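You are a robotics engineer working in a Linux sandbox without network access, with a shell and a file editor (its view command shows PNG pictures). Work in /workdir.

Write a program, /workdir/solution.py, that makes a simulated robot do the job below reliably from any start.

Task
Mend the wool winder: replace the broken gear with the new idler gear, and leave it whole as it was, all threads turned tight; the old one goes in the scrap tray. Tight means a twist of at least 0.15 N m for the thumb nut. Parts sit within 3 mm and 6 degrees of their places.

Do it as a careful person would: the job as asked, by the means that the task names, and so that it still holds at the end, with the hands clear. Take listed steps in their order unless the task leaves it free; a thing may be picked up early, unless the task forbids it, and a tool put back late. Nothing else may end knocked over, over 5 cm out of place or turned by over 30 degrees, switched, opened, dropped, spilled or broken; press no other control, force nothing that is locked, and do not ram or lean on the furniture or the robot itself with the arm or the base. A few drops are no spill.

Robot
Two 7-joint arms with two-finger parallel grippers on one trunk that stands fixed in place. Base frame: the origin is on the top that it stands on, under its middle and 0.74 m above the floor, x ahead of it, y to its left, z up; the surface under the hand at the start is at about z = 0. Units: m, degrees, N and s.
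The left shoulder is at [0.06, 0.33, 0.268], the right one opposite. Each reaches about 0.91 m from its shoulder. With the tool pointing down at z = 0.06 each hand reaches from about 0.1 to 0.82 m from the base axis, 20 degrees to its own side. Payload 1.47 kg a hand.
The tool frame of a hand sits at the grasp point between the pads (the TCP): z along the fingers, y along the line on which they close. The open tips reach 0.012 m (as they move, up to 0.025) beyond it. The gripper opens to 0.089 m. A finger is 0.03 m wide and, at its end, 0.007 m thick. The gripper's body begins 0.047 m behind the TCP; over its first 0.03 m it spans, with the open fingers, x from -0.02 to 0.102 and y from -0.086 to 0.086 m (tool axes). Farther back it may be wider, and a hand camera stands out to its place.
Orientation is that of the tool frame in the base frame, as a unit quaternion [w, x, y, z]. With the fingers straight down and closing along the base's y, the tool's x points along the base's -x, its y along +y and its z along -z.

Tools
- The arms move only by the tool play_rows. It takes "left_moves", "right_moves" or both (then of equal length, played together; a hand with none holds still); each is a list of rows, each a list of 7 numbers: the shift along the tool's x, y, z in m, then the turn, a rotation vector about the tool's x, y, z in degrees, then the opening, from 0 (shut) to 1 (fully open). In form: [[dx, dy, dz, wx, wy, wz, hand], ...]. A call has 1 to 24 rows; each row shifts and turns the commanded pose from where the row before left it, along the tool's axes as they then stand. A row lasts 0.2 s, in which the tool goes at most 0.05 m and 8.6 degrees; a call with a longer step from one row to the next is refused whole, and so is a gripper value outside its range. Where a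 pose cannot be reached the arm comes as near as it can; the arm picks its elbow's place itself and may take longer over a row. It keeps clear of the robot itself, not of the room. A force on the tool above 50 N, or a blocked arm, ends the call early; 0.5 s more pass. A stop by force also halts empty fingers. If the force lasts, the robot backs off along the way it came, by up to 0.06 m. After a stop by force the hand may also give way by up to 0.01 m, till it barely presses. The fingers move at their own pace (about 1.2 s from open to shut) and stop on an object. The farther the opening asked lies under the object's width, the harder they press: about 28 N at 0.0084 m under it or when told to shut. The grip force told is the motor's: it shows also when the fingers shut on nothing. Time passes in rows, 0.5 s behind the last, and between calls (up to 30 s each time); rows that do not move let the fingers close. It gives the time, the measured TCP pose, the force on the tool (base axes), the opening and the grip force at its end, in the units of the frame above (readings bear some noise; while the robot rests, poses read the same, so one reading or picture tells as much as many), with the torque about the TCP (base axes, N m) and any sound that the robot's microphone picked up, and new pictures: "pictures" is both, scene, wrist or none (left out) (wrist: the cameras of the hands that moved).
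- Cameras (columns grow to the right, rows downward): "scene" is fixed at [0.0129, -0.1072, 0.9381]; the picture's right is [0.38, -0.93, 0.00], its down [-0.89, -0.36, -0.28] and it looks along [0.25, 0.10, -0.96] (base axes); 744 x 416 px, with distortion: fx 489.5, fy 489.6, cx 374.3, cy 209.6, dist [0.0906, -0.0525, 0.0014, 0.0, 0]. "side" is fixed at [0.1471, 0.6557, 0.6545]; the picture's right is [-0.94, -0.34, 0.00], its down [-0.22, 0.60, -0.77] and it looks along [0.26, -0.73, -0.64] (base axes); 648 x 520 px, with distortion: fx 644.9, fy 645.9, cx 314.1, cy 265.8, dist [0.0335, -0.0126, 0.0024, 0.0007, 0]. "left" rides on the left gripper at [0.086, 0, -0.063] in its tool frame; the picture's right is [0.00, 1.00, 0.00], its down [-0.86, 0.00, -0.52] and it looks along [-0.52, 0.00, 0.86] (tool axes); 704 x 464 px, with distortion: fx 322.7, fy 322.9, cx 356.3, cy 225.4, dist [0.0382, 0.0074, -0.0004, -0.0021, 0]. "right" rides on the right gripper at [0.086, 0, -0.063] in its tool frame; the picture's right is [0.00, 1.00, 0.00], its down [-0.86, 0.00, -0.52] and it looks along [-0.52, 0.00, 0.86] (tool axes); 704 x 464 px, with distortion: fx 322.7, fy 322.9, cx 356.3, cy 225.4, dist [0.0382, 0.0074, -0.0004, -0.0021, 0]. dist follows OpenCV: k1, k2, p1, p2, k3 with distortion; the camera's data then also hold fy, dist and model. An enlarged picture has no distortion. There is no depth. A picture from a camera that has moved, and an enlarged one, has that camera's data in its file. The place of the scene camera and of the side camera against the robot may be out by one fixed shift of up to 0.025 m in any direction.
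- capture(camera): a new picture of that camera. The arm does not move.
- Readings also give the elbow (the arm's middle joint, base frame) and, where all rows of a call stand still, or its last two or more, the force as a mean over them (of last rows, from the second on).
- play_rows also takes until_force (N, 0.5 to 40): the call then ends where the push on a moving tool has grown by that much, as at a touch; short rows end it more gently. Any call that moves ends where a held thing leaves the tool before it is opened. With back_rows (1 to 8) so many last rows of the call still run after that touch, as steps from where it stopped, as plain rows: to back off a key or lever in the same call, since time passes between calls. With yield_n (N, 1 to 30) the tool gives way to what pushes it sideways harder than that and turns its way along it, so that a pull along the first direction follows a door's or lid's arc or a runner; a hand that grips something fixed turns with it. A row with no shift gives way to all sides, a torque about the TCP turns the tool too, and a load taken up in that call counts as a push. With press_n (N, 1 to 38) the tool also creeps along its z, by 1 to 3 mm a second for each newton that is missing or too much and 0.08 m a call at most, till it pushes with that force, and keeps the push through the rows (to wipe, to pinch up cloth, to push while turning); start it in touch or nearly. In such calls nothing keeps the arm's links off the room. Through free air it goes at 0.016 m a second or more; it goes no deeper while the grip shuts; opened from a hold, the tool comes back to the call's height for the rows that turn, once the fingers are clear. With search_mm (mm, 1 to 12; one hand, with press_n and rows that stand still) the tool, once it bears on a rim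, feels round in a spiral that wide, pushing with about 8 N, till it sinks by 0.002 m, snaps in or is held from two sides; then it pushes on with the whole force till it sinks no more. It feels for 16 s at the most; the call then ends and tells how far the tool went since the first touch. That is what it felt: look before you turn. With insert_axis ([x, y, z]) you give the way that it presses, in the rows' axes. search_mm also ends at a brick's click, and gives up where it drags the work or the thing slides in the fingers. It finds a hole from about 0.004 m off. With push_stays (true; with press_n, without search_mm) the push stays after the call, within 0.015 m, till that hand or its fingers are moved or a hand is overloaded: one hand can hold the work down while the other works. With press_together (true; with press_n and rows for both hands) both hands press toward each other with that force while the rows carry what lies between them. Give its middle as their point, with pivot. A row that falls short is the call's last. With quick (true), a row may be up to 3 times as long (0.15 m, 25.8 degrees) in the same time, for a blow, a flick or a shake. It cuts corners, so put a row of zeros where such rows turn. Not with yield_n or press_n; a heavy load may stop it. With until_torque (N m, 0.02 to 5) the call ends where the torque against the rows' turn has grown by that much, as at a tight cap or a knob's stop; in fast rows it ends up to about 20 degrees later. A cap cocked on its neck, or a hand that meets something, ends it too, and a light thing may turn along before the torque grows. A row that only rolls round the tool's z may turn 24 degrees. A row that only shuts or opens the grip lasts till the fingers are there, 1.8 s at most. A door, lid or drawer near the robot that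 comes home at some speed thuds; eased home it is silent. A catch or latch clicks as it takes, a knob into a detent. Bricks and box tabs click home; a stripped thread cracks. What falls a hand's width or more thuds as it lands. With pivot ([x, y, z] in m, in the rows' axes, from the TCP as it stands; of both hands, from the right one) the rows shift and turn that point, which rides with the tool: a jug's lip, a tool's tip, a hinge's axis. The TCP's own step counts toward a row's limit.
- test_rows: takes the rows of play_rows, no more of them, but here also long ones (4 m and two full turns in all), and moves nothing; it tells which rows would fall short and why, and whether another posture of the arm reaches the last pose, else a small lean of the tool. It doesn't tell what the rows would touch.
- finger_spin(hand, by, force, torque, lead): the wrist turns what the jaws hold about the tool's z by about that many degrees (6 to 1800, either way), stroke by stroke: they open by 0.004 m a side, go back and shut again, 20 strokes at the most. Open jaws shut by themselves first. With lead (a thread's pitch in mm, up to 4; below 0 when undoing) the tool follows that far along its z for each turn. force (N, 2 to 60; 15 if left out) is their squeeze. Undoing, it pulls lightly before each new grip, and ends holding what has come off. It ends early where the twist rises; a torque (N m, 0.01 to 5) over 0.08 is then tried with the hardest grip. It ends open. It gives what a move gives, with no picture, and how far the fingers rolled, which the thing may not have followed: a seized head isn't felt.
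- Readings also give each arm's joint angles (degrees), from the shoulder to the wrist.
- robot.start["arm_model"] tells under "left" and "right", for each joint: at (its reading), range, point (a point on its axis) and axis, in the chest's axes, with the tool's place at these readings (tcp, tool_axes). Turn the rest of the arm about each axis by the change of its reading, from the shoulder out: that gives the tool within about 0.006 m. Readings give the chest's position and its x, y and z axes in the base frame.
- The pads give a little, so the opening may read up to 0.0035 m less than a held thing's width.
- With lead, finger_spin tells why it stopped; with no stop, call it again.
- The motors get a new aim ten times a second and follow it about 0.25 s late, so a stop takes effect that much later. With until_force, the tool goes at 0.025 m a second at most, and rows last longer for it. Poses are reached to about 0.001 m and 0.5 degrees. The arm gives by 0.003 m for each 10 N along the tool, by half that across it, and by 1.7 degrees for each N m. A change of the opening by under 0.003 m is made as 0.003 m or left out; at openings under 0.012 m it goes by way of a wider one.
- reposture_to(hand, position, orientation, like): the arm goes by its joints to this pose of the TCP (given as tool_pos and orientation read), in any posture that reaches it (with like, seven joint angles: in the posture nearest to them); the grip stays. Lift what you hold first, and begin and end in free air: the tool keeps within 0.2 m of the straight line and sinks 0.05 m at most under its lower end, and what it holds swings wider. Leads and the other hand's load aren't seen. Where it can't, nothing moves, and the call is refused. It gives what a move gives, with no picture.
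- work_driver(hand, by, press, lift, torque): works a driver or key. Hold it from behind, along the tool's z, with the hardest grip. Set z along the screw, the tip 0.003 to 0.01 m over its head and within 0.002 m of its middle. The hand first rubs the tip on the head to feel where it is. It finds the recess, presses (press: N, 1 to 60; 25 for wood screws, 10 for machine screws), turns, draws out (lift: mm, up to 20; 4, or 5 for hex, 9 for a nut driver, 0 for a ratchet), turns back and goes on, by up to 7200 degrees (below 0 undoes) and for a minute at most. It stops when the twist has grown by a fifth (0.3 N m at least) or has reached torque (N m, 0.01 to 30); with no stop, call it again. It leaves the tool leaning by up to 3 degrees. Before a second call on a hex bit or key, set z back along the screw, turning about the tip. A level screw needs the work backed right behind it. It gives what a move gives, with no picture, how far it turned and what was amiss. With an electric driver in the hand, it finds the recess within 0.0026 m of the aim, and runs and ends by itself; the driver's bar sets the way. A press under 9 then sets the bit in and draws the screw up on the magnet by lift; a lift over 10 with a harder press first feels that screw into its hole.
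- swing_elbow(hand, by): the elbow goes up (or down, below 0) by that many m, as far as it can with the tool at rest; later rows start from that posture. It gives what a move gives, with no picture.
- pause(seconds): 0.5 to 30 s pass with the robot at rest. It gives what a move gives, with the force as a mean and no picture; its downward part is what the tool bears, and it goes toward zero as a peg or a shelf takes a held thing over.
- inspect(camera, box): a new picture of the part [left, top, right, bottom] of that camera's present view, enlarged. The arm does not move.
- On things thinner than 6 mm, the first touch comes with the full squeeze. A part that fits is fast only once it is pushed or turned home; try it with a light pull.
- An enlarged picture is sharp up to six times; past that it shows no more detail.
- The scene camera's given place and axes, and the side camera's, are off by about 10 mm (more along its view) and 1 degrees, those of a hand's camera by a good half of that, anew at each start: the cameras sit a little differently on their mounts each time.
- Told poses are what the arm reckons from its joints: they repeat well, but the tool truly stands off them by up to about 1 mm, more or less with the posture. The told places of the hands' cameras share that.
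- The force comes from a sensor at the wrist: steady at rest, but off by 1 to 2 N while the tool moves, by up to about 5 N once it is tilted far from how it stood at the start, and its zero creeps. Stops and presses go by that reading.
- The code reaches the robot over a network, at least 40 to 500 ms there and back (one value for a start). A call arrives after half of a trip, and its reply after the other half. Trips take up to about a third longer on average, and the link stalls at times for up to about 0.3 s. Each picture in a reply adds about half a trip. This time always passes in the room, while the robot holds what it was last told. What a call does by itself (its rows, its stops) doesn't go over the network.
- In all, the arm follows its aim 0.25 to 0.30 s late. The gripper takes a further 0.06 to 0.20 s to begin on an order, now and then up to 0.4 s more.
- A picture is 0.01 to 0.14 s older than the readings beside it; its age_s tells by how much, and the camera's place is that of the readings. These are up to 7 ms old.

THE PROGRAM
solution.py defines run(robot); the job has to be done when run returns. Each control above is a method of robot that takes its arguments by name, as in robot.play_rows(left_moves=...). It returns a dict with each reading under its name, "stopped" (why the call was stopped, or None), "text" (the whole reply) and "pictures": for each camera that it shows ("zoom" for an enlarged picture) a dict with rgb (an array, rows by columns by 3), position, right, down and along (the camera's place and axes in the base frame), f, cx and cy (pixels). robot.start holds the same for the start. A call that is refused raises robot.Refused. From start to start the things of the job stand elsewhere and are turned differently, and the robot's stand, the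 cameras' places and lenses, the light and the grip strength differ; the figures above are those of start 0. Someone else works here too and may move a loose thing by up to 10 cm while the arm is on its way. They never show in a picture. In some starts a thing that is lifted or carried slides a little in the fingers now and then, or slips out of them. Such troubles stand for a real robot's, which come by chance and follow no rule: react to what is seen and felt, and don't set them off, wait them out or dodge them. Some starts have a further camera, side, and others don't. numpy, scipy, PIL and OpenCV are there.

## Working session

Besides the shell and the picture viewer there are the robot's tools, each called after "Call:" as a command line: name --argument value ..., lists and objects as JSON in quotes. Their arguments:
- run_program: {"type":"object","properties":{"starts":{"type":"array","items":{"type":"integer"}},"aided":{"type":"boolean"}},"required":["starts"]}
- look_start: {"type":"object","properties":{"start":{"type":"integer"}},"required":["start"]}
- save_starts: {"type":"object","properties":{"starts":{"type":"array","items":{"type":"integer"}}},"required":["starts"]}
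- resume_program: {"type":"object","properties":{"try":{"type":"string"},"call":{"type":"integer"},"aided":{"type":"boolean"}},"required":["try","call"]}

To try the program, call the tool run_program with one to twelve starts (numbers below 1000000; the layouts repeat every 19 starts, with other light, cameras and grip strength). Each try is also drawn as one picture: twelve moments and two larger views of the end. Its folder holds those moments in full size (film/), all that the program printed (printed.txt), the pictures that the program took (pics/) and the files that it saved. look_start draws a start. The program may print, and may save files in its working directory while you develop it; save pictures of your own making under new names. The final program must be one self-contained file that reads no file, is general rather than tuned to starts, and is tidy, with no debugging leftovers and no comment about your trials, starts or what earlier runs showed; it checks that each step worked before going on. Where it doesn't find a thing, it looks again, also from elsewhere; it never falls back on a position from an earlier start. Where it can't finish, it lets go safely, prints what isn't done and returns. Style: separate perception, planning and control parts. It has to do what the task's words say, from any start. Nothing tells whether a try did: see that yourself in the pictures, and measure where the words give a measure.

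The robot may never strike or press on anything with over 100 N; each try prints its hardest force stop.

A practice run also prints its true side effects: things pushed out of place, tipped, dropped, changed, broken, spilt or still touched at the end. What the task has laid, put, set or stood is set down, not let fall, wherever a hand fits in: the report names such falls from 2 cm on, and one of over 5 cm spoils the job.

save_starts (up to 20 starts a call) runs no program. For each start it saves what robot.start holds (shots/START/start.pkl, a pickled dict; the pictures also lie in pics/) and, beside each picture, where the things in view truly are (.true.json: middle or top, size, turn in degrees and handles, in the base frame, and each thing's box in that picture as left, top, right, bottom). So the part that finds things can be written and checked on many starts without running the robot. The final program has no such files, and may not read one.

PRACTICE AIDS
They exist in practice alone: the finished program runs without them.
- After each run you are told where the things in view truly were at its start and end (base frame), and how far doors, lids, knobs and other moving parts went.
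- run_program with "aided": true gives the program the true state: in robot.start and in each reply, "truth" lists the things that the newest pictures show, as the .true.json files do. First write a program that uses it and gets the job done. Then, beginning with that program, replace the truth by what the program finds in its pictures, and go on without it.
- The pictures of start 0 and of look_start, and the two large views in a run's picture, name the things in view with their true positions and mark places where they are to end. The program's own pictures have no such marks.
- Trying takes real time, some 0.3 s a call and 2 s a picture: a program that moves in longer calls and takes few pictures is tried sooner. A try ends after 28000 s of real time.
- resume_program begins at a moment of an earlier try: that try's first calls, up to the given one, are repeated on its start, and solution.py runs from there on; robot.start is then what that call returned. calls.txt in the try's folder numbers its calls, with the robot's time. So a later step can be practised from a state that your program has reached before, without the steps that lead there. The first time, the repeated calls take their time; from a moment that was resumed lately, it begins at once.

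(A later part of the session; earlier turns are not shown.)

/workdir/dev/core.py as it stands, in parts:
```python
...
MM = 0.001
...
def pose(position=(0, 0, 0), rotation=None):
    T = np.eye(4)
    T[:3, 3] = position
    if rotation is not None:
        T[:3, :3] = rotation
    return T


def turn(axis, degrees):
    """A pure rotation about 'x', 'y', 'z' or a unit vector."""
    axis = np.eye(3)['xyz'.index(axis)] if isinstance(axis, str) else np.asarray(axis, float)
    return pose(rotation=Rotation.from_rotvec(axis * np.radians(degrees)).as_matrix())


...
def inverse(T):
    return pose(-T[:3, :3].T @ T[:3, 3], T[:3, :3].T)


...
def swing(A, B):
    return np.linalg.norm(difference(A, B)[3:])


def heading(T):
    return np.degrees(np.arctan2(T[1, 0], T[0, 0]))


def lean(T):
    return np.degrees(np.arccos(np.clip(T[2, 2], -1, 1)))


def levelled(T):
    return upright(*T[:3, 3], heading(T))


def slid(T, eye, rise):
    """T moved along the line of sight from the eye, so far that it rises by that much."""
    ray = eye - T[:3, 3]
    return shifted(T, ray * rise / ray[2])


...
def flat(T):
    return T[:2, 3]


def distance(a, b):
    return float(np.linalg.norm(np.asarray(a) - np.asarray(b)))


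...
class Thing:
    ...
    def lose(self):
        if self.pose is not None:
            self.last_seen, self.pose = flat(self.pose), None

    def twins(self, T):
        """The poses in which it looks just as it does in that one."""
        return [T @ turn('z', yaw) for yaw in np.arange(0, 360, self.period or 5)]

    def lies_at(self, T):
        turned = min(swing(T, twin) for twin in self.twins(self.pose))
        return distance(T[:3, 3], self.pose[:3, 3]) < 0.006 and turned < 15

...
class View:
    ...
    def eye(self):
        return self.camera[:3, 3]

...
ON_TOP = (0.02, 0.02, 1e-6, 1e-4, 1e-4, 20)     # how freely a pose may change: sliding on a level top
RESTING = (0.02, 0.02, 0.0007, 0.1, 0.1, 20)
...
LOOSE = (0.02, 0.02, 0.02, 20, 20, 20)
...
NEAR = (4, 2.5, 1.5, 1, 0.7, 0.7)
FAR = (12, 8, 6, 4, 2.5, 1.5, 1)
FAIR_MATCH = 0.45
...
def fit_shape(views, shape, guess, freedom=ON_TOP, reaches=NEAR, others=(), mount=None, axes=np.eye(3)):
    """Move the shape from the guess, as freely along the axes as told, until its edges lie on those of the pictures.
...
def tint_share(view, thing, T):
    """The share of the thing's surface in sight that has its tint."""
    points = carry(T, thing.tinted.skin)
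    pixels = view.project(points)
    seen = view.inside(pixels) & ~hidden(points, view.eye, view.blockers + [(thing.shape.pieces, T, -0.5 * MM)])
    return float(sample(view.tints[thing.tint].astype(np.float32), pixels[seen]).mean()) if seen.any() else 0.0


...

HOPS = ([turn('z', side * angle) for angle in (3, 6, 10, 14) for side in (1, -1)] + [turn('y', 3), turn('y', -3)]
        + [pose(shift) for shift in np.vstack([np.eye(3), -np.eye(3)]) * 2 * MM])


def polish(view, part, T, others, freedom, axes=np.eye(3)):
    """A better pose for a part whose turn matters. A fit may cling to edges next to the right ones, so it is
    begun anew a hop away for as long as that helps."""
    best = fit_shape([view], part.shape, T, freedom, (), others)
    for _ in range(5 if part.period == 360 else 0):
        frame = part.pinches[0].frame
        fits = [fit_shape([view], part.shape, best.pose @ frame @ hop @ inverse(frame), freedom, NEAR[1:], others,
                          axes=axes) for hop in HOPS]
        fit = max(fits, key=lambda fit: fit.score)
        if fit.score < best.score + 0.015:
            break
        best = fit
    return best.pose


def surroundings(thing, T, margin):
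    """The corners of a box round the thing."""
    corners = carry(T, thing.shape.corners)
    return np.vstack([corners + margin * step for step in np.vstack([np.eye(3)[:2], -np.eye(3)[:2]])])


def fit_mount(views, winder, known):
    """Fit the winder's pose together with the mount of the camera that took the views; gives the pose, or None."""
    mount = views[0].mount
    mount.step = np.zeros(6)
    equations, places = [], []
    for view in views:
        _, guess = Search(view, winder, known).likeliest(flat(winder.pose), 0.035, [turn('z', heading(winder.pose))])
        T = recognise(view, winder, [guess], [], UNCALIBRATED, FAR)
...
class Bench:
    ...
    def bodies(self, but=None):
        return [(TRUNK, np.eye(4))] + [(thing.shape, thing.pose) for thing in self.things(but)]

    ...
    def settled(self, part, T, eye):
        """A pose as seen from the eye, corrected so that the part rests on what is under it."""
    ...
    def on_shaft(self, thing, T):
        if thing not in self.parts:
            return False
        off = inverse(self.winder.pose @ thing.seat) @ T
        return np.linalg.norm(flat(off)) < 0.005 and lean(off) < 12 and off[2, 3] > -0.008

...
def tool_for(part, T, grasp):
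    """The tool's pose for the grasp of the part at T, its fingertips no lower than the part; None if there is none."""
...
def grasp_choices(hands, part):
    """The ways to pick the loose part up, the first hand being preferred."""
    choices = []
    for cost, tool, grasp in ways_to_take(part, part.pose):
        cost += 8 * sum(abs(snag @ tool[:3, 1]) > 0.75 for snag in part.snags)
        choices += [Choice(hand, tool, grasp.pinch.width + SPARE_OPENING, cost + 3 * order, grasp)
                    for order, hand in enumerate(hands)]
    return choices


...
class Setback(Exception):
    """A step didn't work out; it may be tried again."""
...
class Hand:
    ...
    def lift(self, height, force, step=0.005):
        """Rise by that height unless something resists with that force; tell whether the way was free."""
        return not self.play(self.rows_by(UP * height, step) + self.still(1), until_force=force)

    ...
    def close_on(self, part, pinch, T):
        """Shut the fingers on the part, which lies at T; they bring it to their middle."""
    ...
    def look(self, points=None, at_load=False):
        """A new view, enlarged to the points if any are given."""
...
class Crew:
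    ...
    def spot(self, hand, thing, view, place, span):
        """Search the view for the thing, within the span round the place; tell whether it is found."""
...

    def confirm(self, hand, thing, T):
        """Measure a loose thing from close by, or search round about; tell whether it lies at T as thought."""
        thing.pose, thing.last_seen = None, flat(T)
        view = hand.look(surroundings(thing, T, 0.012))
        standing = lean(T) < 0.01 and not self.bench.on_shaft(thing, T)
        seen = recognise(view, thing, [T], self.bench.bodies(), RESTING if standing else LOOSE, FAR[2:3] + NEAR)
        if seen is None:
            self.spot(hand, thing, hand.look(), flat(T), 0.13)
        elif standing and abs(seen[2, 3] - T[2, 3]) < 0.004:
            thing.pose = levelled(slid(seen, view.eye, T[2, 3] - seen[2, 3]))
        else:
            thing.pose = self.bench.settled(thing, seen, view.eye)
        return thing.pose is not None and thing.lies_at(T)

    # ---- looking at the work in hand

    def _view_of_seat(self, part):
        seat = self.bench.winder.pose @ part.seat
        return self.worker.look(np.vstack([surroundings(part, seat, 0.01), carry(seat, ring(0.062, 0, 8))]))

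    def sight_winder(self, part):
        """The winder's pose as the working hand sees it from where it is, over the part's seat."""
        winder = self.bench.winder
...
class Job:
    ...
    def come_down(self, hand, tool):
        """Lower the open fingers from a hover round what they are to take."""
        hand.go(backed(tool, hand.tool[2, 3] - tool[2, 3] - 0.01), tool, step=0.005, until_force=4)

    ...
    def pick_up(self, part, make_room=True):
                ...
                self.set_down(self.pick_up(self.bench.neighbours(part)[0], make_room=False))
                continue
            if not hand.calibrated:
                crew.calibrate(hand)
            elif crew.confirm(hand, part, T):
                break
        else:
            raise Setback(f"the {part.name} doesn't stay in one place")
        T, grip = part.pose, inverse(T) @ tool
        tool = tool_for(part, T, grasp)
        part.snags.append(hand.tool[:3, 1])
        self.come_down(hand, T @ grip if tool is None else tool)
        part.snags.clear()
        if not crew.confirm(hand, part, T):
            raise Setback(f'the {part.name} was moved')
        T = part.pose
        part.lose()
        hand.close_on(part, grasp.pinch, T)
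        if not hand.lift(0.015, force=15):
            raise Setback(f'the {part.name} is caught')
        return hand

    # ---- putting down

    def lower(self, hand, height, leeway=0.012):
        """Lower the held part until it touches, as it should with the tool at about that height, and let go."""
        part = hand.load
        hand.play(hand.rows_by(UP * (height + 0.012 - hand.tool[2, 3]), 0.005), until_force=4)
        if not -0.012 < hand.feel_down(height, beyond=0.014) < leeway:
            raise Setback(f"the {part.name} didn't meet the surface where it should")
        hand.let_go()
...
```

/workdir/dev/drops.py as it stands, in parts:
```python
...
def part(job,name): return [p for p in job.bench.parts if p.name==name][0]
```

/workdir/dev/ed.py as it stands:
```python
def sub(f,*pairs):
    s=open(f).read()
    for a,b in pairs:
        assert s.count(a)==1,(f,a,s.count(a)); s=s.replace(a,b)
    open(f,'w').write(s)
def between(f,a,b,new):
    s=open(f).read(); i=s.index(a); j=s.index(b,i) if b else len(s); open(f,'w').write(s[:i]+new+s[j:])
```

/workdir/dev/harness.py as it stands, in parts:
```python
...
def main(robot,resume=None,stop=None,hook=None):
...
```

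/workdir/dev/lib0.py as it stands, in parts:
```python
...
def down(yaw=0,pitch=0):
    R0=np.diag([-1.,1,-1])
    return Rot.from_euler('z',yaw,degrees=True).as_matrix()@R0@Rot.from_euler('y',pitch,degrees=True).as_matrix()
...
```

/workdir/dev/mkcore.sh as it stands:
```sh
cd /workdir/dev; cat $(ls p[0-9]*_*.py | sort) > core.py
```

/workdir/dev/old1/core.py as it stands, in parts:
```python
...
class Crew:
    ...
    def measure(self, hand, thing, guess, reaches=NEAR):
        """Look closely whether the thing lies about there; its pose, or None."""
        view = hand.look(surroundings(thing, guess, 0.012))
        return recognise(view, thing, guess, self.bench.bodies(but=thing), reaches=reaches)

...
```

```bash
cd /workdir; cat dev/p1_geometry.py dev/p3_things.py dev/p4_fit.py
```

```text
"""Mend the wool winder: strip it down to its gears, swap the idler, and build it up again."""
from collections import namedtuple
from functools import cache, cached_property, partial
from itertools import cycle, product

import cv2
import numpy as np
from scipy import ndimage
from scipy.spatial.transform import Rotation

MM = 0.001
UP = np.array([0.0, 0.0, 1.0])


# ======================================================================================
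# Geometry: poses are 4 x 4 matrices, lengths are in m, angles in degrees
# ======================================================================================

def pose(position=(0, 0, 0), rotation=None):
    T = np.eye(4)
    T[:3, 3] = position
    if rotation is not None:
        T[:3, :3] = rotation
    return T


def turn(axis, degrees):
    """A pure rotation about 'x', 'y', 'z' or a unit vector."""
    axis = np.eye(3)['xyz'.index(axis)] if isinstance(axis, str) else np.asarray(axis, float)
    return pose(rotation=Rotation.from_rotvec(axis * np.radians(degrees)).as_matrix())


def upright(x, y, z, yaw):
    return pose((x, y, z)) @ turn('z', yaw)


def inverse(T):
    return pose(-T[:3, :3].T @ T[:3, 3], T[:3, :3].T)


def carry(T, points):
    return np.asarray(points, float) @ T[:3, :3].T + T[:3, 3]


def shifted(T, shift):
    return pose(T[:3, 3] + shift, T[:3, :3])


def raised(T, height):
    return shifted(T, UP * height)


def nudged(T, step):
    """T shifted by step[:3] and turned about its own origin by step[3:], both in outer axes."""
    return pose(T[:3, 3] + step[:3], Rotation.from_rotvec(step[3:], degrees=True).as_matrix() @ T[:3, :3])


def difference(A, B):
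    """The step that nudges A into B."""
    spin = Rotation.from_matrix(B[:3, :3] @ A[:3, :3].T).as_rotvec(degrees=True)
    return np.concatenate([B[:3, 3] - A[:3, 3], spin])


def swing(A, B):
    return np.linalg.norm(difference(A, B)[3:])


def heading(T):
    return np.degrees(np.arctan2(T[1, 0], T[0, 0]))


def lean(T):
    return np.degrees(np.arccos(np.clip(T[2, 2], -1, 1)))


def levelled(T):
    return upright(*T[:3, 3], heading(T))


def slid(T, eye, rise):
    """T moved along the line of sight from the eye, so far that it rises by that much."""
    ray = eye - T[:3, 3]
    return shifted(T, ray * rise / ray[2])


def wrap(angle, period=360.0):
    return (angle + period / 2) % period - period / 2


def unit(v):
    v = np.asarray(v, float)
    return v / np.maximum(np.linalg.norm(v, axis=-1, keepdims=True), 1e-12)


def flat(T):
    return T[:2, 3]


def distance(a, b):
    return float(np.linalg.norm(np.asarray(a) - np.asarray(b)))


# ======================================================================================
# The things of the job. The winder's frame has its origin under the stud, x toward the crank
# ======================================================================================

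def at(x=0.0, y=0.0, z=0.0):
    """A pure shift, given in mm."""
    return pose(np.array([x, y, z]) * MM)


DRIVE_X, SPINDLE_X = 48.3, -35.6


def shaft(radius, shoulder):
    return Lathe([(radius, 30), (radius, shoulder), (5, shoulder), (5, shoulder + 9), (4.1, shoulder + 10.3)], (1, 4))


BASE = Slab(rounded(-131.3, 118.5, 49.7, 11.5), 0, 15.5, spacing=4)
FRAME = Shape(BASE, Lathe([(4.9, 16), (4.9, 31.5), (3, 31.5), (3, 48.6), (2, 49.6)], (4,)),
              Placed(shaft(7, 58), at(DRIVE_X)), Placed(shaft(6, 56), at(SPINDLE_X)),
              *[Placed(Lathe([(5, 16), (5, 31.7)], (1,)), at(x)) for x in (-61.3, 86.8)],
              Block(box(-105, -101, -2, 2, 16, 110), box(-115, -100, -8, 8, 108, 127)))
DRIVE_GEAR = Shape(Slab(toothed(20, [(22.1, 2.0), (25.0, 1.85), (27.4, 0.9)]), 0, 12, convex=False))
SPINDLE_GEAR = Shape(Slab(toothed(10, [(9.3, 1.7), (12.6, 1.8), (14.6, 1.0)]), 0, 12, convex=False))
IDLER = Shape(Slab(toothed(18, [(19.5, 1.75), (22.3, 1.72), (24.87, 0.85)]), 0, 12, [(0, 0, 6.2)], convex=False))
PLATE = Shape(Slab(rounded(-69, 93, 16, 6), 0.1, 8.7, holes=[(DRIVE_X, 0, 8.3), (0, 0, 4.2), (SPINDLE_X, 0, 7.3)]))
NUT = Shape(Lathe([(7.7, 0), (7.7, 4.7), (12.25, 4.7), (12.25, 12.8), (11.4, 13.9), (4.15, 13.9)], (0, 2, 4, 5)))
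CRANK_ARM = Shape(Lathe([(10.2, 0), (10.9, 0.7), (10.9, 17.3), (9.95, 18.3)], (3,)),
                  Slab(rounded(9, 35.5, 6.8, 1.5), 0.9, 8))
CRANK_KNOB = Lathe([(4.9, 8), (5, 12.3), (7.5, 17), (8, 19.35), (8, 35), (7.35, 37), (4.1, 38.5)])
CRANK = Shape(CRANK_ARM, Placed(CRANK_KNOB, at(30)))
CONE_AXIS = at(-9.6, 0, 19.7) @ turn('y', 18)
CONE_BODY = Lathe([(14, 0), (30, 5.65), (30, 8.4), (18.9, 9.4), (14.9, 74.8), (13.5, 76.5)], (1, 2, 3, 4, 5))
CONE_SLIT = Slab([(-15.8, -0.6), (15.8, -0.6), (15.8, 0.6), (-15.8, 0.6)], 68.5, 76.7, spacing=0.7)
CONE = Shape(Lathe([(18.7, 0), (19.5, 0.8), (19.5, 16)], (1,)), Placed(Shape(CONE_BODY, CONE_SLIT), CONE_AXIS))
TRAY_FLOOR = 0.004
TRAY = Shape(Block(*Slab(rounded(-48, 48, 48, 12), 0, TRAY_FLOOR / MM).pieces),
             Wall(rounded(-50, 50, 50, 13.3), 0.05, 0, 18))

TRUNK = Shape(Lathe([(52, 0), (52, 45)]), Block(box(-120, 78, -34, 34, 0, 120), box(-25, 25, -25, 25, 0, 900)),
              *[Placed(Lathe([(66, 0), (66, 15), (55, 15), (55, 360)]), at(60, y)) for y in (-330, 330)])
HOUSING = Shape(Block(box(-22, 22, -53, 53, -80, -47), box(-52, 38, -55, 55, -200, -80),
                      box(-55, 55, -55, 55, -300, -200), box(38, 110, -16, 16, -110, -58)))

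FULL_OPENING = 0.0888
DOWN = turn('y', 180)


def fingertip(opening):
    """How far the fingers reach beyond the TCP."""
    return np.interp(opening, [0, 0.022, 0.032, 0.05, 0.07, FULL_OPENING],
                     [0.0242, 0.0249, 0.0248, 0.0228, 0.0183, 0.0123])


@cache
def fingers(opening):
    """Pads, their backs, knuckles and links, in the tool's frame."""
    inner, tip = opening / 2 / MM, fingertip(opening) / MM
    one_side = [(16, 0, 7, tip - 42, tip), (8, 0, 15, tip - 42, tip - 9), (13, 0, 24, tip - 62, tip - 41),
                (7, 20, 38, tip - 80, tip - 51), (7, 30, 54 - inner / 4, tip - 100, tip - 63)]
    return Shape(Block(*[box(-half, half, *sorted((side * (inner + y0), side * (inner + y1))), z0, z1)
                         for half, y0, y1, z0, z1 in one_side for side in (1, -1)]))


def pointing_down(position, yaw, pitch=0.0):
    """A tool pose; at yaw 0 the camera is on the side of -x, and a pitch above 0 raises it."""
    return upright(*position, yaw) @ DOWN @ turn('y', pitch)


def twist(T):
    """The tool's yaw about the vertical, with its lean taken out."""
    return np.degrees(np.arctan2(-T[1, 0] - T[0, 1], T[1, 1] - T[0, 0]))


def slant(T):
    """How far the tool leans from pointing straight down."""
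    return 180 - lean(T)


def backed(T, length):
    """The tool's pose drawn back upward, within the planes of its fingers."""
    across = T[:3, 1]
    return shifted(T, unit(UP - across * across[2]) * length)


class Pinch:
    """Two opposite faces of a part, on the y axis of a frame. Their width and the fingers' depth past the frame are
    given in mm; the taper is how much narrower they get for each length along its z."""

    def __init__(self, frame, width, depth, taper=0.0):
        self.frame, self.width, self.depth, self.taper = frame, width * MM, depth * MM, taper


def all_round(frame, count, *sizes):
    return [Pinch(frame @ turn('z', 180 * k / count), *sizes) for k in range(count)]


class Thing:
    """A thing to be found: its shape and tint, and the turn about its axis after which it looks the same."""

    def __init__(self, name, shape, tint, period, tinted=None):
        self.name, self.shape, self.tint, self.period = name, shape, tint, period
        self.tinted = tinted or shape
        self.pose = None
        self.last_seen = None

    @property
    def likeness(self):
        """How closely it has to match where something else may stand. Small things are the most easily mistaken."""
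        return 0.72 if self.shape.radius < 0.02 else 0.62

    def lose(self):
        if self.pose is not None:
            self.last_seen, self.pose = flat(self.pose), None

    def twins(self, T):
        """The poses in which it looks just as it does in that one."""
        return [T @ turn('z', yaw) for yaw in np.arange(0, 360, self.period or 5)]

    def lies_at(self, T):
        turned = min(swing(T, twin) for twin in self.twins(self.pose))
        return distance(T[:3, 3], self.pose[:3, 3]) < 0.006 and turned < 15

    def stances(self):
        """Standing over the origin, at every turn that looks different."""
        return [turn('z', yaw) for yaw in np.arange(0, max(self.period, 1), 7.5)]


class Part(Thing):
    """A part of the winder: its seat there, where it can be held (the usual way first), from what lean it rights
    itself, and how it is fixed."""

    def __init__(self, name, shape, tint, period, seat, pinches, steady, fixing=None, tinted=None):
        super().__init__(name, shape, tint, period, tinted)
        self.seat, self.pinches, self.steady, self.fixing = seat, pinches, steady, fixing
        self.seated = False
        self.snags = []                                # ways of closing on it in which the fingers met something

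    def tumbles(self):
        """For each way in which it may have tipped over, its poses at all turns. Flat parts have two like faces."""
        groups = [self.stances()]
        for angle in (25, 50, 75, 100, 125, 150, 180) if self.fixing else (20, 40):
            count = max(1, round(12 * np.sin(np.radians(angle)))) if self.period == 360 else 1
            for way in np.arange(count) * 360 / count:
                tipped = self.shape.grounded(turn('y', angle) @ turn('z', way))
                groups.append([turn('z', yaw) @ tipped for yaw in range(0, 360, 15)])
        return groups


def make_parts():
    """The parts in the order in which they come off, then the new gear. Round bodies are held by their facets."""
    cone = all_round(CONE_AXIS @ at(z=31.9) @ turn('z', 7.5), 12, 35.3, 6, 0.122)
    crank = [Pinch(at(z=9) @ turn('z', 11.25), 21.7, 7), Pinch(at(13.5, 0, 16) @ turn('z', 90), 48.9, 6)]
    nut = all_round(at(z=8.75), 24, 23.6, 4.6)
    plate = [Pinch(at(x, 0, 4.4), 32, 2.2) for x in (12, -15, 39)]
    broken_gear = all_round(at(z=6), 9, 49.6, 3.5)
    new_gear = all_round(at(z=6) @ turn('z', -10), 9, 49, 3.5)
    return [Part('cone', CONE, 'red', 360, at(SPINDLE_X, 0, 56), cone, 6, 'click'),
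            Part('crank', CRANK, 'red', 360, at(DRIVE_X, 0, 58), crank, 18, 'click', CRANK_ARM),
            Part('thumb nut', NUT, 'yellow', 0, at(z=40.6), nut, 24, 'thread'),
            Part('bridge plate', PLATE, 'pale', 360, at(z=32), plate, 6),
            Part('broken gear', IDLER, 'yellow', 20, at(z=18), broken_gear, 15),
            Part('new gear', IDLER, 'pale', 20, at(z=18), new_gear, 15)]


def winder_with(parts):
    """The winder's frame and its two black gears, with these parts on their seats."""
    return Shape(FRAME, Placed(DRIVE_GEAR, at(DRIVE_X, 0, 18)),
                 Placed(SPINDLE_GEAR, at(SPINDLE_X, 0, 18) @ turn('z', 90)),
                 *[Placed(part.shape, part.seat) for part in parts])


# ======================================================================================
# Perception: cameras, and fitting shapes to the edges in their pictures
# ======================================================================================

class Mount:
    """What is learnt about a camera: its true place as a step in its own axes, and the bench's colour in it."""

    def __init__(self):
        self.step = np.zeros(6)
        self.bench = None


class View:
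    """One picture, with its camera and the bodies, such as fingers, that stand in it."""

    def __init__(self, picture, mount=None, blockers=()):
        axes = np.column_stack([picture['right'], picture['down'], picture['along']])
        self.told = pose(picture['position'], Rotation.from_matrix(axes).as_matrix())
        self.mount = mount or Mount()
        self.blockers = list(blockers)
        self.rgb = np.asarray(picture['rgb'])
        self.size = np.array(self.rgb.shape[1::-1])
        self.focal = np.array([picture['f'], picture.get('fy', picture['f'])])
        self.centre = np.array([picture['cx'], picture['cy']])
        self.dist = np.asarray(picture.get('dist', np.zeros(5)), float)

    @cached_property
    def channels(self):
        """Brightness and two colour differences, to find edges in."""
        red, green, blue = np.sqrt(self.rgb.astype(np.float32) / 255).transpose(2, 0, 1)
        return np.dstack([(red + green + blue) / 3, 2 * (red - green), 1.4 * (green - blue)])

    @cached_property
    def tints(self):
        """Masks of the pixels by tint. Colours count against the bench's, the commonest in a camera's first view."""
        level = np.log(cv2.GaussianBlur(self.rgb.astype(np.float32), (0, 0), 0.9) + 8)
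        chroma = level[..., [0, 2]] - level[..., [1]]
        if self.mount.bench is None:
            counts, a, b = np.histogram2d(*chroma.reshape(-1, 2).T, bins=100, range=[[-1, 1], [-1, 1]])
            i, j = np.unravel_index(ndimage.gaussian_filter(counts, 1.0).argmax(), counts.shape)
            self.mount.bench = np.array([a[i], b[j]]) + 0.01
        redder, bluer = (chroma - self.mount.bench).transpose(2, 0, 1)
        bench = np.hypot(redder / 0.07, bluer / 0.14) < 1
        red = redder > 0.62
        yellow = ~red & (bluer < -0.05 - 0.7 * np.maximum(redder, 0.25))
        pale = ~bench & ~yellow & (redder < 0.27) & (level[..., 1] > np.log(60))
        return {'bench': bench, 'any': ~bench, 'red': red, 'yellow': yellow, 'pale': pale}

    @property
    def camera(self):
        return self.told @ nudged(np.eye(4), self.mount.step)

    @property
    def eye(self):
        return self.camera[:3, 3]

    def project(self, points, camera=None):
        local = carry(inverse(self.camera if camera is None else camera), np.atleast_2d(points))
        depth = np.maximum(local[:, 2], 1e-4)
        x, y = np.clip(local[:, 0] / depth, -1.6, 1.6), np.clip(local[:, 1] / depth, -1.6, 1.6)
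        k1, k2, p1, p2, k3 = self.dist
        r2 = x * x + y * y
        scale = 1 + r2 * (k1 + r2 * (k2 + r2 * k3))
        return self.centre + self.focal * np.column_stack([x * scale + 2 * p1 * x * y + p2 * (r2 + 2 * x * x),
                                                           y * scale + p1 * (r2 + 2 * y * y) + 2 * p2 * x * y])

    def covered(self, bodies):
        """The mask of the pixels that the bodies cover."""
        columns, rows = np.meshgrid(*[np.arange(1.5, n, 4) for n in self.size])
        matrix = np.array([[self.focal[0], 0, self.centre[0]], [0, self.focal[1], self.centre[1]], [0, 0, 1]])
        plain = cv2.undistortPoints(np.dstack([columns, rows]).reshape(-1, 1, 2), matrix, self.dist)[:, 0]
        coarse = hidden(carry(self.camera, 2 * lifted(plain, 1.0)), self.eye, bodies).reshape(rows.shape)
        return cv2.resize(coarse.astype(np.uint8), tuple(self.size), interpolation=cv2.INTER_NEAREST) > 0

    def inside(self, pixels, border=0):
        return np.all((pixels >= border) & (pixels <= self.size - 1 - border), axis=-1)

    def pixels_per_metre(self, point):
        return self.focal[0] / max(carry(inverse(self.camera), point)[2], 0.02)


def sample(image, pixels, border=cv2.BORDER_REPLICATE):
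    """The image's values at an array of pixel places, of two or three dimensions."""
    places = np.asarray(pixels, np.float32)
    grid = places.reshape(len(places), -1, 2)
    values = cv2.remap(image, grid, None, cv2.INTER_LINEAR, borderMode=border)
    return values.reshape(places.shape[:-1] + image.shape[2:])


class Match:
    """The edge points of a shape in one view, each with the picture's edge nearest to it."""

    def __init__(self, view, shape, T, others, reach):
        self.view = view
        points, tangents = map(np.vstack, zip(*shape.edges(carry(inverse(T), view.eye))))
        world = carry(T, points)
        pixels = view.project(world)
        along = view.project(world + 1e-4 * tangents @ T[:3, :3].T) - pixels
        scale = view.pixels_per_metre(carry(T, shape.middle))
        keep = np.flatnonzero(view.inside(pixels, 4) & (np.linalg.norm(along, axis=1) > 2e-5 * scale))
        bodies = [(shape.pieces, T, -0.25 * MM)] + [(s.pieces, S, 0.5 * MM) for s, S in others] + view.blockers
        keep = keep[~hidden(world[keep], view.eye, bodies)]
        self.index, self.points, self.pixels = keep, points[keep], pixels[keep]
        self.normals = unit(along[keep]) @ [[0, 1], [-1, 0]]
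        self.noise = np.hypot(0.4, 0.12 * MM * scale)
        self.scale = scale
        self.offsets, self.strength = np.zeros((2, len(keep)))
        if len(keep):
            self._search(max(2.5, reach * scale))
        self.targets = self.pixels + self.normals * self.offsets[:, None]

    def _search(self, reach):
        stride = max(0.5, reach / 14)
        steps = np.arange(-np.ceil(reach / stride) - 4, np.ceil(reach / stride) + 5) * stride
        across = self.pixels[:, None] + steps[None, :, None] * self.normals[:, None]
        sideways = (self.normals @ [[0, 1], [-1, 0]])[:, None] * max(0.8, 0.25 * MM * self.scale)
        profile = np.mean([sample(self.view.channels, across + k * sideways) for k in (-2, -1, 0, 1, 2)], axis=0)
        width = max(1.0, 0.8 / stride)
        slope = np.linalg.norm(ndimage.gaussian_filter1d(profile, width, axis=1, order=1), axis=2) * width
        left, middle, right = slope[:, :-2], slope[:, 1:-1], slope[:, 2:]
        merit = middle / (middle + 0.03) * np.exp(-0.5 * (steps[1:-1] / (0.7 * reach)) ** 2)
        merit *= (middle >= left) & (middle > right) & (np.abs(steps[1:-1]) <= reach)
        best = (np.arange(len(merit)), merit.argmax(axis=1))
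        peak = 0.5 * (left[best] - right[best]) / np.minimum(left[best] - 2 * middle[best] + right[best], -1e-9)
        self.offsets = steps[1:-1][best[1]] + np.clip(peak, -1, 1) * stride
        self.strength = np.clip((middle[best] - 0.004) / 0.012, 0, 1) * (merit[best] > 0)

    def misfit(self, T, camera):
        """How far each point lies off its picture edge, in units of the noise."""
        pixels = self.view.project(carry(T, self.points), camera)
        return ((pixels - self.targets) * self.normals).sum(axis=1) / self.noise


class Fit:
    """A fitted pose; score is the share of the edges in sight that lie on picture edges."""

    def __init__(self, T, matches):
        self.pose = T
        self.count = sum(len(m.points) for m in matches)
        on_edge = sum((m.strength * (np.abs(m.offsets) < 2.5 * m.noise)).sum() for m in matches)
        self.score = on_edge / (self.count + 15)


ON_TOP = (0.02, 0.02, 1e-6, 1e-4, 1e-4, 20)     # how freely a pose may change: sliding on a level top
RESTING = (0.02, 0.02, 0.0007, 0.1, 0.1, 20)
UNCALIBRATED = (0.02, 0.02, 0.01, 1, 1, 10)
LOOSE = (0.02, 0.02, 0.02, 20, 20, 20)
STANDING_FAST = (0.002, 0.002, 0.001, 0.1, 0.1, 0.4)
ON_SEAT = (0.002, 0.002, 0.002, 1, 1, 4)
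IN_FINGERS = (0.004, 0.0015, 0.004, 0.4, 8, 1.5)
NEAR = (4, 2.5, 1.5, 1, 0.7, 0.7)
FAR = (12, 8, 6, 4, 2.5, 1.5, 1)
FAIR_MATCH = 0.45
MOUNT_PLAY = np.array([0.005, 0.005, 0.009, 0.7, 0.7, 0.7])
PROBE = np.array([1e-5, 1e-5, 1e-5, 1e-2, 1e-2, 1e-2])


def fit_shape(views, shape, guess, freedom=ON_TOP, reaches=NEAR, others=(), mount=None, axes=np.eye(3)):
    """Move the shape from the guess, as freely along the axes as told, until its edges lie on those of the pictures.

    The edges are sought within each of the reaches (mm) in turn. A mount that is given is fitted too."""
    def moved(state):
        return nudged(guess, (state[:6].reshape(2, 3) @ axes.T).ravel())

    def misfits(state, matches):
        T = moved(state)
        return np.concatenate([m.misfit(T, m.view.told @ nudged(np.eye(4), state[6:]) if m.view.mount is mount
                                        else cameras[m.view]) for m in matches])

    state = np.concatenate([np.zeros(6), mount.step if mount else []])
    spread = np.concatenate([freedom, MOUNT_PLAY if mount else []])
    probes = np.diag(np.tile(PROBE, 2)[:len(state)])
    cameras = {view: view.camera for view in views}
    for reach in reaches:
        matches = [Match(view, shape, moved(state), others, reach * MM) for view in views]
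        strength = np.concatenate([m.strength for m in matches])
        if strength.sum() < 8:
            break
        tolerance = np.concatenate([np.full(len(m.points), max(1.2, 0.3 * reach * MM * m.scale / m.noise))
                                    for m in matches])
        error = misfits(state, matches)
        slopes = np.column_stack([(misfits(state + probe, matches) - error) / probe.sum() for probe in probes])
        change = np.zeros(len(state))
        for _ in range(8):
            weight = strength / (1 + ((error + slopes @ change) / tolerance) ** 2) ** 2 / (2 * tolerance) ** 2
            change = -np.linalg.solve(slopes.T @ (slopes * weight[:, None]) + np.diag(spread ** -2.0),
                                      slopes.T @ (weight * error) + state * spread ** -2.0)
        state = state + change
        if mount:
            mount.step = state[6:]
    return Fit(moved(state), [Match(view, shape, moved(state), others, 0.7 * MM) for view in views])
```

```bash
cd /workdir; ls runs | tail -12; cat dev/harness.py; cat dev/t21.py; cat dev/t22.py
```

```text
045_start19
046_start32
047_start1001
047_start1002
047_start1003
047_start1004
047_start1005
047_start1006
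047_start1007
047_start1008
047_start1009
047_start1010
"""dev only: logging wrapper"""
import sys,time,json,pickle,traceback,os,warnings; warnings.simplefilter("ignore",DeprecationWarning)
sys.path.insert(0,'/workdir/dev')
import numpy as np, core
from core import *
np.set_printoptions(suppress=True,precision=2,linewidth=200)
LOG=None
def log(*a):
    LOG.write(' '.join(str(x) for x in a)+'\n'); LOG.flush()
def fmt(T):
    e=Rotation.from_matrix(T[:3,:3]).as_euler('xyz',degrees=True)
    return '(%.2f %.2f %.2f | %.1f %.1f %.1f)'%(*(T[:3,3]*1000),*e)
class Proxy:
    def __init__(s,robot,n=0):
        s._r=robot; s.start=robot.start; s.Refused=robot.Refused; s.n=n; s.truth={}; s.job=None; s.handled=set()
    def __getattr__(s,name):
        if name.startswith('__'): raise AttributeError(name)
        f=getattr(s._r,name)
        def call(**kw):
            s.n+=1
            fr=sys._getframe(1); names=[]
            while fr and len(names)<9:
                n=fr.f_code.co_name
                if n not in('ask','act','play','attempt','run','main','<module>','w'): names.append(n)
                if n=='attempt': break
                fr=fr.f_back
            where='/'.join(names[::-1])
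            try: r=f(**kw)
            except s.Refused as e:
                log('#%d'%s.n,where,name,'REFUSED',e); raise
            for t in r.get('truth',[]) or []:
                o=s.truth.get(t['name'])
                if o and not (s.job and any(k.load and NAMES.get(k.load.name,k.load.name)==t['name'] for k in s.job.crew.hands)) and 'centre' in t and 'centre' in o and t['name'] not in('padded arm',) and np.linalg.norm(np.subtract(o['centre'],t['centre']))>0.006 and t['name'] not in s.handled: log('    MOVED',t['name'],o['centre'],o.get('yaw'),'->',t['centre'],t.get('yaw'),t.get('tilt'))
                s.truth[t['name']]=t; s.handled.discard(t['name'])
            if s.job:
                for k in s.job.crew.hands:
                    if k.load: s.handled.add(NAMES.get(k.load.name,k.load.name))
            if name in('capture','inspect'): log('#%d'%s.n,where,name,kw.get('camera'),kw.get('box','')); s.fresh={t['name'] for t in r.get('truth',[]) or []}; return r
            if name=='test_rows': log('#%d'%s.n,where,name,r['text'][:200].replace('\n',' ')); return r
            h='left' if 'left_moves' in kw or kw.get('hand')=='left' else 'right'
            w,x,y,z=r[h+'_orientation']; T=pose(r[h+'_tool_pos'],Rotation.from_quat([x,y,z,w]).as_matrix())@DOWN
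            ex=[l[:260] for l in r['text'].split('\n') if not l.startswith(('t:','left_','right_','chest','left joints','right joints'))]
            ex=[l if 'changed by as much' not in l else 'TOUCH' for l in ex]
            z0=np.zeros(6)
            if s.job: z0=[k for k in s.job.crew.hands if k.side==h][0].zero
            j=r[h+'_joint angles']
            log('#%d'%s.n,'%.0fs'%r['t'],where,h[0],fmt(T),'F',np.round(r[h+'_ft_force']-z0[:3],1),'Tz %.3f'%(r[h+'_torque'][2]-z0[5]),'w %.1f/%.0f'%(r[h+'_grip_width']*1000,r[h+'_finger_force']),'j3 %.0f j7 %.0f'%(j[2],j[6]),*ex)
            return r
        return call
NAMES={'cone':'winding cone','new gear':'idler gear','winder':'broken gear'}
def install(P):
    fs=core.fit_shape; rec=core.recognise; cand=core.Search.candidates; rk=core.rank
    def fit_shape(views,shape,guess,*a,**k):
        f=fs(views,shape,guess,*a,**k); P.fits.append(f)
        if sys._getframe(1).f_code.co_name!='recognise': log('    fit winder',fmt(f.pose),'score %.2f n %d'%(f.score,f.count),'mount',k['mount'].step*[1000,1000,1000,1,1,1] if k.get('mount') else '')
        return f
    def recognise(view,thing,guesses,*a,**k):
        P.fits=[]; t0=time.process_time(); T=rec(view,thing,guesses,*a,**k)
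        if not P.fits: log('    rec',thing.name,'no guesses'); return T
        f=max(P.fits,key=lambda f:f.score)
        t=P.truth.get(NAMES.get(thing.name,thing.name)); tr=''
        if t: tr='mid %s TRUE %s yaw %s tilt %s'%(carry(f.pose,thing.shape.middle)*1000,np.array(t['centre'])*1000,t.get('yaw'),t.get('tilt'))
        log('    rec',thing.name,'OK' if T is not None else 'NO',fmt(f.pose),'d',difference(guesses[0],f.pose)*[1000,1000,1000,1,1,1],'score %.2f n %d tint %.2f'%(f.score,f.count,tint_share(view,thing,f.pose)),'fits %d %.1fs'%(len(P.fits),time.process_time()-t0),tr)
        return T
    def candidates(self,*a,**k):
        t=time.process_time(); c=cand(self,*a,**k); log('    cand',self.thing.name,[(*np.round(T[:2,3]*1000).astype(int).tolist(),round(heading(T))) for T in c],'%.1fs'%(time.process_time()-t)); return c
    def rank(bench,choices,but=None):
        t=time.process_time(); r=rk(bench,choices,but)
        log('    rank %d of %d'%(len(r),len(choices)),*[('%s %s pen %.1f str %.1f'%(c.hand.side[0],fmt(c.pose@DOWN),c.penalty,c.hand.strain(c.pose)),(c.detail.side,c.detail.pitch) if isinstance(c.detail,Grasp) else '') for c in r[:1]],'%.1fs'%(time.process_time()-t)); return r
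    core.fit_shape=fit_shape; core.recognise=recognise; core.Search.candidates=candidates; core.rank=rank; P.fits=[]
def dump(job,name):
    link=job.crew.link; r=link.robot; link.robot=None; rep=link.reply; link.reply={k:v for k,v in rep.items() if k!='pictures'}
    pickle.dump(job,open(name,'wb')); link.robot=r; link.reply=rep
def load(name):
    job=pickle.load(open(name,'rb')); b=job.bench; f=Bench()
    held={h.side:(h.load.pinches.index(h.pinch) if h.load else None) for h in job.crew.hands}
    for o,n in zip(b.parts+[b.tray,b.winder],f.parts+[f.tray,f.winder]):
        for k,v in n.__dict__.items():
            if k not in("pose","last_seen","seated") or k not in o.__dict__: setattr(o,k,v)
    for k,v in f.__dict__.items(): b.__dict__.setdefault(k,v)
    p=b.parts[0]; T,ls=p.pose,p.last_seen; b.note(p,p.seated); p.pose,p.last_seen=T,ls
    return job
def chart(job,name):
    h=job.bench.heights(); im=cv2.applyColorMap(np.clip(np.sqrt(h/0.3)*255,0,255).astype(np.uint8),cv2.COLORMAP_JET); im[h==0]=255
    cv2.imwrite(name,im[::-1,::-1])
def main(robot,resume=None,stop=None,hook=None):
    global LOG
    LOG=open('log.txt','w'); first=0
    P=Proxy(robot); install(P)
    if resume:
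        job=load(resume); first=job.step_no; P.n=job.call_no; job.crew.link.robot=P
        if 'right_tool_pos' in robot.start: job.crew.link.reply=robot.start
    else: job=Job(P)
    P.job=job
    def say(*a):
        log('PRINT',*a); print('#%d'%P.n,*a)
        if 'slipped' in a[0] or 'show' in a[0] or 'moved' in a[0]:
            P.capture(camera='scene'); P.capture(camera='right')
            log('    TRUTH',[(t['name'],t['centre'],t.get('yaw'),t.get('tilt')) for t in P.truth.values() if t['name'] in ('winding cone','crank','thumb nut','bridge plate','broken gear','idler gear','scrap tray')])
    core.print=say
    steps=job.steps(); t0=time.time()
    own=hook(job,P) if hook else None
    if own: steps=own; first=0
    for i,(name,step) in enumerate(steps):
        if i<first: continue
        if i==stop: break
        job.step_no=i; job.call_no=P.n; dump(job,'state%02d.pkl'%i); log('=== step',i,name,'call',P.n,'real %.0f cpu %.0f'%(time.time()-t0,time.process_time()))
        try:
            if not job.attempt(step): print('GAVE UP at',name); job.give_up(); break
        except Exception: print(traceback.format_exc()[-900:]); log(traceback.format_exc()); break
        finally: chart(job,'chart%02d.png'%i)
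        if 'truth' in robot.start: P.capture(camera='scene')
    else: print('DONE',P.n,'calls')
    job.step_no=i; job.call_no=P.n; dump(job,'state_end.pkl')
from ov import *
import time
res=[]; name=sys.argv[1]
for f in sorted(glob.glob('/workdir/runs/042*/log.txt')+glob.glob('/workdir/runs/032*/log.txt')):
    run=f.split('/')[3]; L=open(f).read().split('\n'); job=None
    for i,l in enumerate(L):
        if ('shows_seated' in l) and L[i+1].startswith('    rec %s OK'%name):
            job=job or job_of(run); part=[p for p in job.bench.parts if p.name==name][0]
            call=int(l.split()[0][1:]); w=float(re.search(r' w (\S+)/',[x for x in L[:i] if ' w ' in x][-1])[1])/1000
            v=call_view(run,call,job,0); v.blockers=[(fingers(round(w,3)).pieces,v.tool,0.001)]
            T=unfmt(L[i+1]); true=float(re.search(r'yaw (\S+)',L[i+1])[1])+180; out=[]
            d=nums(r' d \[(.*?)\]',L[i+1])*[.001,.001,.001,1,1,1]; G=nudged(T,-d)
            for off in (0,5,-7):
                t0=time.time(); G1=G@turn('z',off)
                R=recognise(v,part,[G1],[],ON_SEAT,NEAR[1:])
                if R is None: out.append('None'); continue
                R=polish(v,part,R,[],ON_SEAT); s=fit_shape([v],part.shape,R,ON_SEAT,()).score
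                e=wrap(heading(R)-true)
                out.append('%5.1f/%.1f/%.2f/%.1f'%(e,lean(R),s,distance(R[:3,3],G[:3,3])*1000)); res.append((abs(e),lean(R),s,time.time()-t0,distance(R[:3,3],G[:3,3])*1000))
            if 'None' in out or any(r[0]>1.2 or r[1]>1.5 or r[4]>1.8 for r in res[-len(out):]): print(name,run[4:].ljust(7),*out)
r=np.array(res); print(name,'rms yaw,lean,score,t,shift',np.sqrt((r**2).mean(0)),'min score %.2f'%r[:,2].min(),r.max(0))
from ov import *
BODY=Lathe([(14, 0), (30, 5.65), (30, 8.4), (18.9, 9.4), (14.9, 74.8), (13.5, 76.5)], (1,2,3,4,5))
C=Shape(Lathe([(18.7, 0), (19.5, 0.8), (19.5, 16)], (1,)), Placed(Shape(BODY, CONE_SLIT), CONE_AXIS))
for run in ('042_start11','042_start20','042_start23','042_start8','042_start22','042_start32'):
    L=open(f'/workdir/runs/{run}/log.txt').read().split('\n'); job=job_of(run); part=job.bench.parts[0]
    for i,l in enumerate(L):
        if 'sight_load' in l and 'rec cone' in L[i+1]:
            call=int(l.split()[0][1:]); w=float(re.search(r' w (\S+)/',[x for x in L[:i] if ' w ' in x][-1])[1])/1000
            v=call_view(run,call,job,0); v.blockers=[(fingers(round(w,3)).pieces,v.tool,0.0)]; tool=v.tool
            T=unfmt(L[i+1]); d=nums(r' d \[(.*?)\]',L[i+1])*[.001,.001,.001,1,1,1]; G=nudged(T,-d)
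            P=G@part.pinches[0].frame
            out=[]
            for s in (-2,0,2,4):
              for a in (-3,0,3):
                g=pose(P[:3,3])@turn(tool[:3,1],a)@pose(-P[:3,3])@raised(G,-s*MM)
                for rc in (NEAR,NEAR[2:]):
                    f=fit_shape([v],C,g,IN_FINGERS,rc,axes=tool[:3,:3]); out.append((f.score,s,a,len(rc),difference(G,f.pose)*[1000,1000,1000,1,1,1]))
            out.sort(key=lambda o:-o[0]); print(run,'good',[o[1:4] for o in out if o[0]>out[0][0]-0.04])
            print('   %.2f'%out[0][0],out[0][4],'| plain',*['%.2f %s'%(o[0],o[4]) for o in out if o[1:3]==(0,0)])
```

```bash
cd /workdir; for s in 1002 1005 1007 1008 1009; do echo "== $s"; cat runs/047_start$s/printed.txt | head -20; done; ls runs/047_start1009 ; tail -30 runs/047_start1009/calls.txt | cut -c1-160; cat dev/ov.py
```

```text
== 1002
Setback: the right hand was stopped: stopped in row 23 (right hand): the force on the tool changed by as much as was asked; the commanded pose now lies on the row's line, as far along as the tool got.
The winder is mended, and the broken gear is in the scrap tray.
== 1005
Setback: the new gear stops 12 mm above its seat.
The winder is mended, and the broken gear is in the scrap tray.
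== 1007
Setback: the thumb nut's thread doesn't take.
The winder is mended, and the broken gear is in the scrap tray.
== 1008
Setback: the thumb nut's thread doesn't take.
The winder is mended, and the broken gear is in the scrap tray.
== 1009
Setback: the cone slipped out of the fingers.
Setback: the cone was moved.
Setback: the cone was moved.
Setback: the cone was moved.
Setback: the cone was moved.
Setback: the cone was moved.
Setback: the cone was moved.
Not done: fit the cone; see that the broken gear is still in the tray; take the hands away.
calls.txt
film
film.png
pics
printed.txt
solution.py
339 660.2 s play_rows
340 660.3 s capture
341 661.8 s inspect
342 666.3 s test_rows
343 671.7 s play_rows
344 673.9 s play_rows
345 674.0 s inspect
346 677.9 s play_rows
347 678.0 s inspect
348 681.4 s play_rows
349 681.5 s test_rows
350 682.9 s play_rows
351 683.0 s inspect
352 683.2 s capture
353 684.1 s inspect
354 689.7 s test_rows
355 695.0 s play_rows
356 696.2 s swing_elbow
357 696.3 s capture
358 697.7 s inspect
359 702.2 s test_rows
360 707.0 s play_rows
361 707.1 s inspect
362 711.2 s play_rows
363 711.2 s inspect
364 714.6 s play_rows
365 714.8 s test_rows
366 720.2 s play_rows
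367 721.2 s play_rows
368 722.9 s swing_elbow
import sys,pickle; sys.path.insert(0,'/workdir/dev')
from tools import *; from core import *; import core
from harness import fmt,load
np.set_printoptions(suppress=True,precision=2,linewidth=200)
def job_of(run,name='state_end.pkl'): return load(f'/workdir/runs/{run}/{name}')
def view_of(run,n,job,side=0,width=None):
    f=glob.glob(f'/workdir/runs/{run}/pics/{n:03d}_*.png')[0]; h=job.crew.hands[side]
    v=View(loadpic(f),h.mount); v.tool=v.told@inverse(h.camera)
    if width is not None: v.blockers=[(fingers(width).pieces,v.tool,0.002)]
    return v
def wire(im,v,pieces,T,scale=1,col=(255,255,0)):
    for p in pieces:
        px=(v.project(carry(T,p.corners))+.5)*scale-.5
        cv2.polylines(im,[cv2.convexHull(np.int32(px*16))],True,col,1,cv2.LINE_AA,4)
import re
def picmap(run):
    calls=[int(l.split()[0]) for l in open(f'/workdir/runs/{run}/calls.txt') if l.split() and l.split()[0].isdigit() and l.split()[-1] in('inspect','capture')]
    pics=sorted(int(f.split('/')[-1].split('_')[0]) for f in glob.glob(f'/workdir/runs/{run}/pics/*.png')); pics=[p for p in pics if p]
    return dict(zip(calls[-len(pics):],pics))
def call_view(run,call,job,side=0,width=None): return view_of(run,picmap(run)[call],job,side,width)
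def nums(pat,l): return np.array(re.search(pat,l).group(1).replace('|',' ').split(),float)
def unfmt(l):
    v=nums(r'\(([^)]*\|[^)]*)\)',l); return pose(v[:3]/1000,Rotation.from_euler('xyz',v[3:],degrees=True).as_matrix())
```

```bash
cd /workdir/dev; cat > e.py <<'EOF'
from ed import *
between('p5_find.py','def recognise(view','def surroundings(','''HOPS = ([turn('z', side * angle) for angle in (3, 6, 10, 14) for side in (1, -1)] + [turn('y', 3), turn('y', -3)]
        + [pose(shift) for shift in np.vstack([np.eye(3), -np.eye(3)]) * 2 * MM])


def polish(view, part, best, others, freedom, axes):
    """Improve the fit of a part whose turn matters. A fit may cling to edges next to the right ones, so it is
    begun anew a hop away for as long as that helps."""
    frame = part.pinches[0].frame
    for _ in range(5):
        fit = max((fit_shape([view], part.shape, best.pose @ frame @ hop @ inverse(frame), freedom, NEAR[1:], others,
                             axes=axes) for hop in HOPS), key=lambda fit: fit.score)
        if fit.score < best.score + 0.015:
            break
        best = fit
    return best


def recognise(view, thing, guesses, others, freedom=ON_TOP, reaches=NEAR, axes=np.eye(3), least=FAIR_MATCH):
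    """The thing's pose near one of the guesses, or None if the view doesn't show it there."""
    best = None
    for guess, yaw in product(guesses, (0, 7, -7) if thing.period == 20 else (0,)):
        fit = fit_shape([view], thing.shape, guess @ turn('z', yaw), freedom, reaches, others, axes=axes)
        if fit.score > (best.score if best else least) and tint_share(view, thing, fit.pose) > 0.25:
            best, idle_turn = fit, 0 if thing.period else heading(inverse(guess) @ fit.pose)
            if best.score > (0.85 if freedom is LOOSE else 0.75):
                break
    if best and isinstance(thing, Part) and thing.period == 360 and freedom is not RESTING:
        best = polish(view, thing, best, others, freedom, axes)
    return best and best.pose @ turn('z', -idle_turn)


''')
between('p8_crew.py','    def confirm(self','    # ---- looking at the work in hand','''    def measure(self, view, thing, T):
        """The pose of a loose thing that should lie at T; None if the view doesn't show it near there."""
        bench = self.bench
        standing = lean(T) < 0.01 and not bench.on_shaft(thing, T)
        seen = recognise(view, thing, [T], bench.bodies(but=thing), RESTING if standing else LOOSE, FAR[2:3] + NEAR)
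        if seen is None:
            return None
        if standing and abs(seen[2, 3] - T[2, 3]) < 0.004:
            return levelled(slid(seen, view.eye, T[2, 3] - seen[2, 3]))
        return bench.settled(thing, seen, view.eye)

    def confirm(self, hand, thing, T):
        """Measure a loose thing from close by, or search round about; tell whether it lies at T as thought."""
        thing.last_seen = flat(T)
        thing.pose = self.measure(hand.look(surroundings(thing, T, 0.012)), thing, T)
        if thing.pose is None:
            self.spot(hand, thing, hand.look(), flat(T), 0.13)
        return thing.pose is not None and thing.agree(thing.pose, T)

    def between_fingers(self, hand, part, T):
        """The pose of the part round which the open fingers have come down. In their shadow its tint may have to do."""
        view = hand.look(surroundings(part, T, 0.012))
        seen = self.measure(view, part, T)
        if seen is not None and part.agree(seen, T):
            return seen
        if tint_share(view, part, T) < 0.7:
            raise Setback(f'the {part.name} was moved')
        return T

''')
sub('p3_things.py',('''    def lies_at(self, T):
        turned = min(swing(T, twin) for twin in self.twins(self.pose))
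        return distance(T[:3, 3], self.pose[:3, 3]) < 0.006 and turned < 15
''','''    def agree(self, A, B):
        """Whether it lies much the same in the two poses."""
        return distance(A[:3, 3], B[:3, 3]) < 0.006 and min(swing(A, twin) for twin in self.twins(B)) < 15
'''),('# ways of closing on it in which the fingers met something','# the tool\'s poses in which picking it up has failed'))
sub('p6_plan.py',('''        cost += 8 * sum(abs(snag @ tool[:3, 1]) > 0.75 for snag in part.snags)
''','''        cost += sum(8 * (abs(snag[:3, 1] @ tool[:3, 1]) > 0.75) + 3 * (swing(snag, tool) < 14)
                    for snag in part.snags if distance(flat(snag), flat(tool)) < 0.04)
'''))
between('p9_job.py','        T, grip = part.pose, inverse(T) @ tool','    # ---- putting down','''        T, grip = part.pose, inverse(T) @ tool
        tool = tool_for(part, T, grasp)
        tool = T @ grip if tool is None else tool
        part.snags.append(tool)
        part.lose()
        self.come_down(hand, tool)
        hand.close_on(part, grasp.pinch, crew.between_fingers(hand, part, T))
        if not hand.lift(0.015, force=15):
            raise Setback(f'the {part.name} is caught')
        part.snags.clear()
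        return hand

''')
EOF
python3 e.py; sh mkcore.sh; grep -n "lies_at" p*.py; awk 'length>120' core.py; python3 unused.py; python3 -c "import core"; cat ed.py
```

```text
unused ['run', '_']
edges {'eye'}
edges {'eye'}
scan {'merit'}
def sub(f,*pairs):
    s=open(f).read()
    for a,b in pairs:
        assert s.count(a)==1,(f,a,s.count(a)); s=s.replace(a,b)
    open(f,'w').write(s)
def between(f,a,b,new):
    s=open(f).read(); i=s.index(a); j=s.index(b,i) if b else len(s); open(f,'w').write(s[:i]+new+s[j:])
```

```bash
cd /workdir/dev; cat > e.py <<'EOF'
from ed import *
sub('p9_job.py',('''        part.lose()
        self.come_down(hand, tool)
''','''        self.come_down(hand, tool)
        part.lose()
'''))
sub('harness.py',("if sys._getframe(1).f_code.co_name!='recognise':","if sys._getframe(1).f_code.co_name not in('recognise','polish','<genexpr>'):"))
EOF
python3 e.py; sh mkcore.sh; cd ..; cp solution.py dev/sol047.py; cat > solution.py <<'EOF'
import sys; sys.path.insert(0,'/workdir/dev'); import harness
def run(robot): harness.main(robot)
EOF
```

```text
(no output)
```

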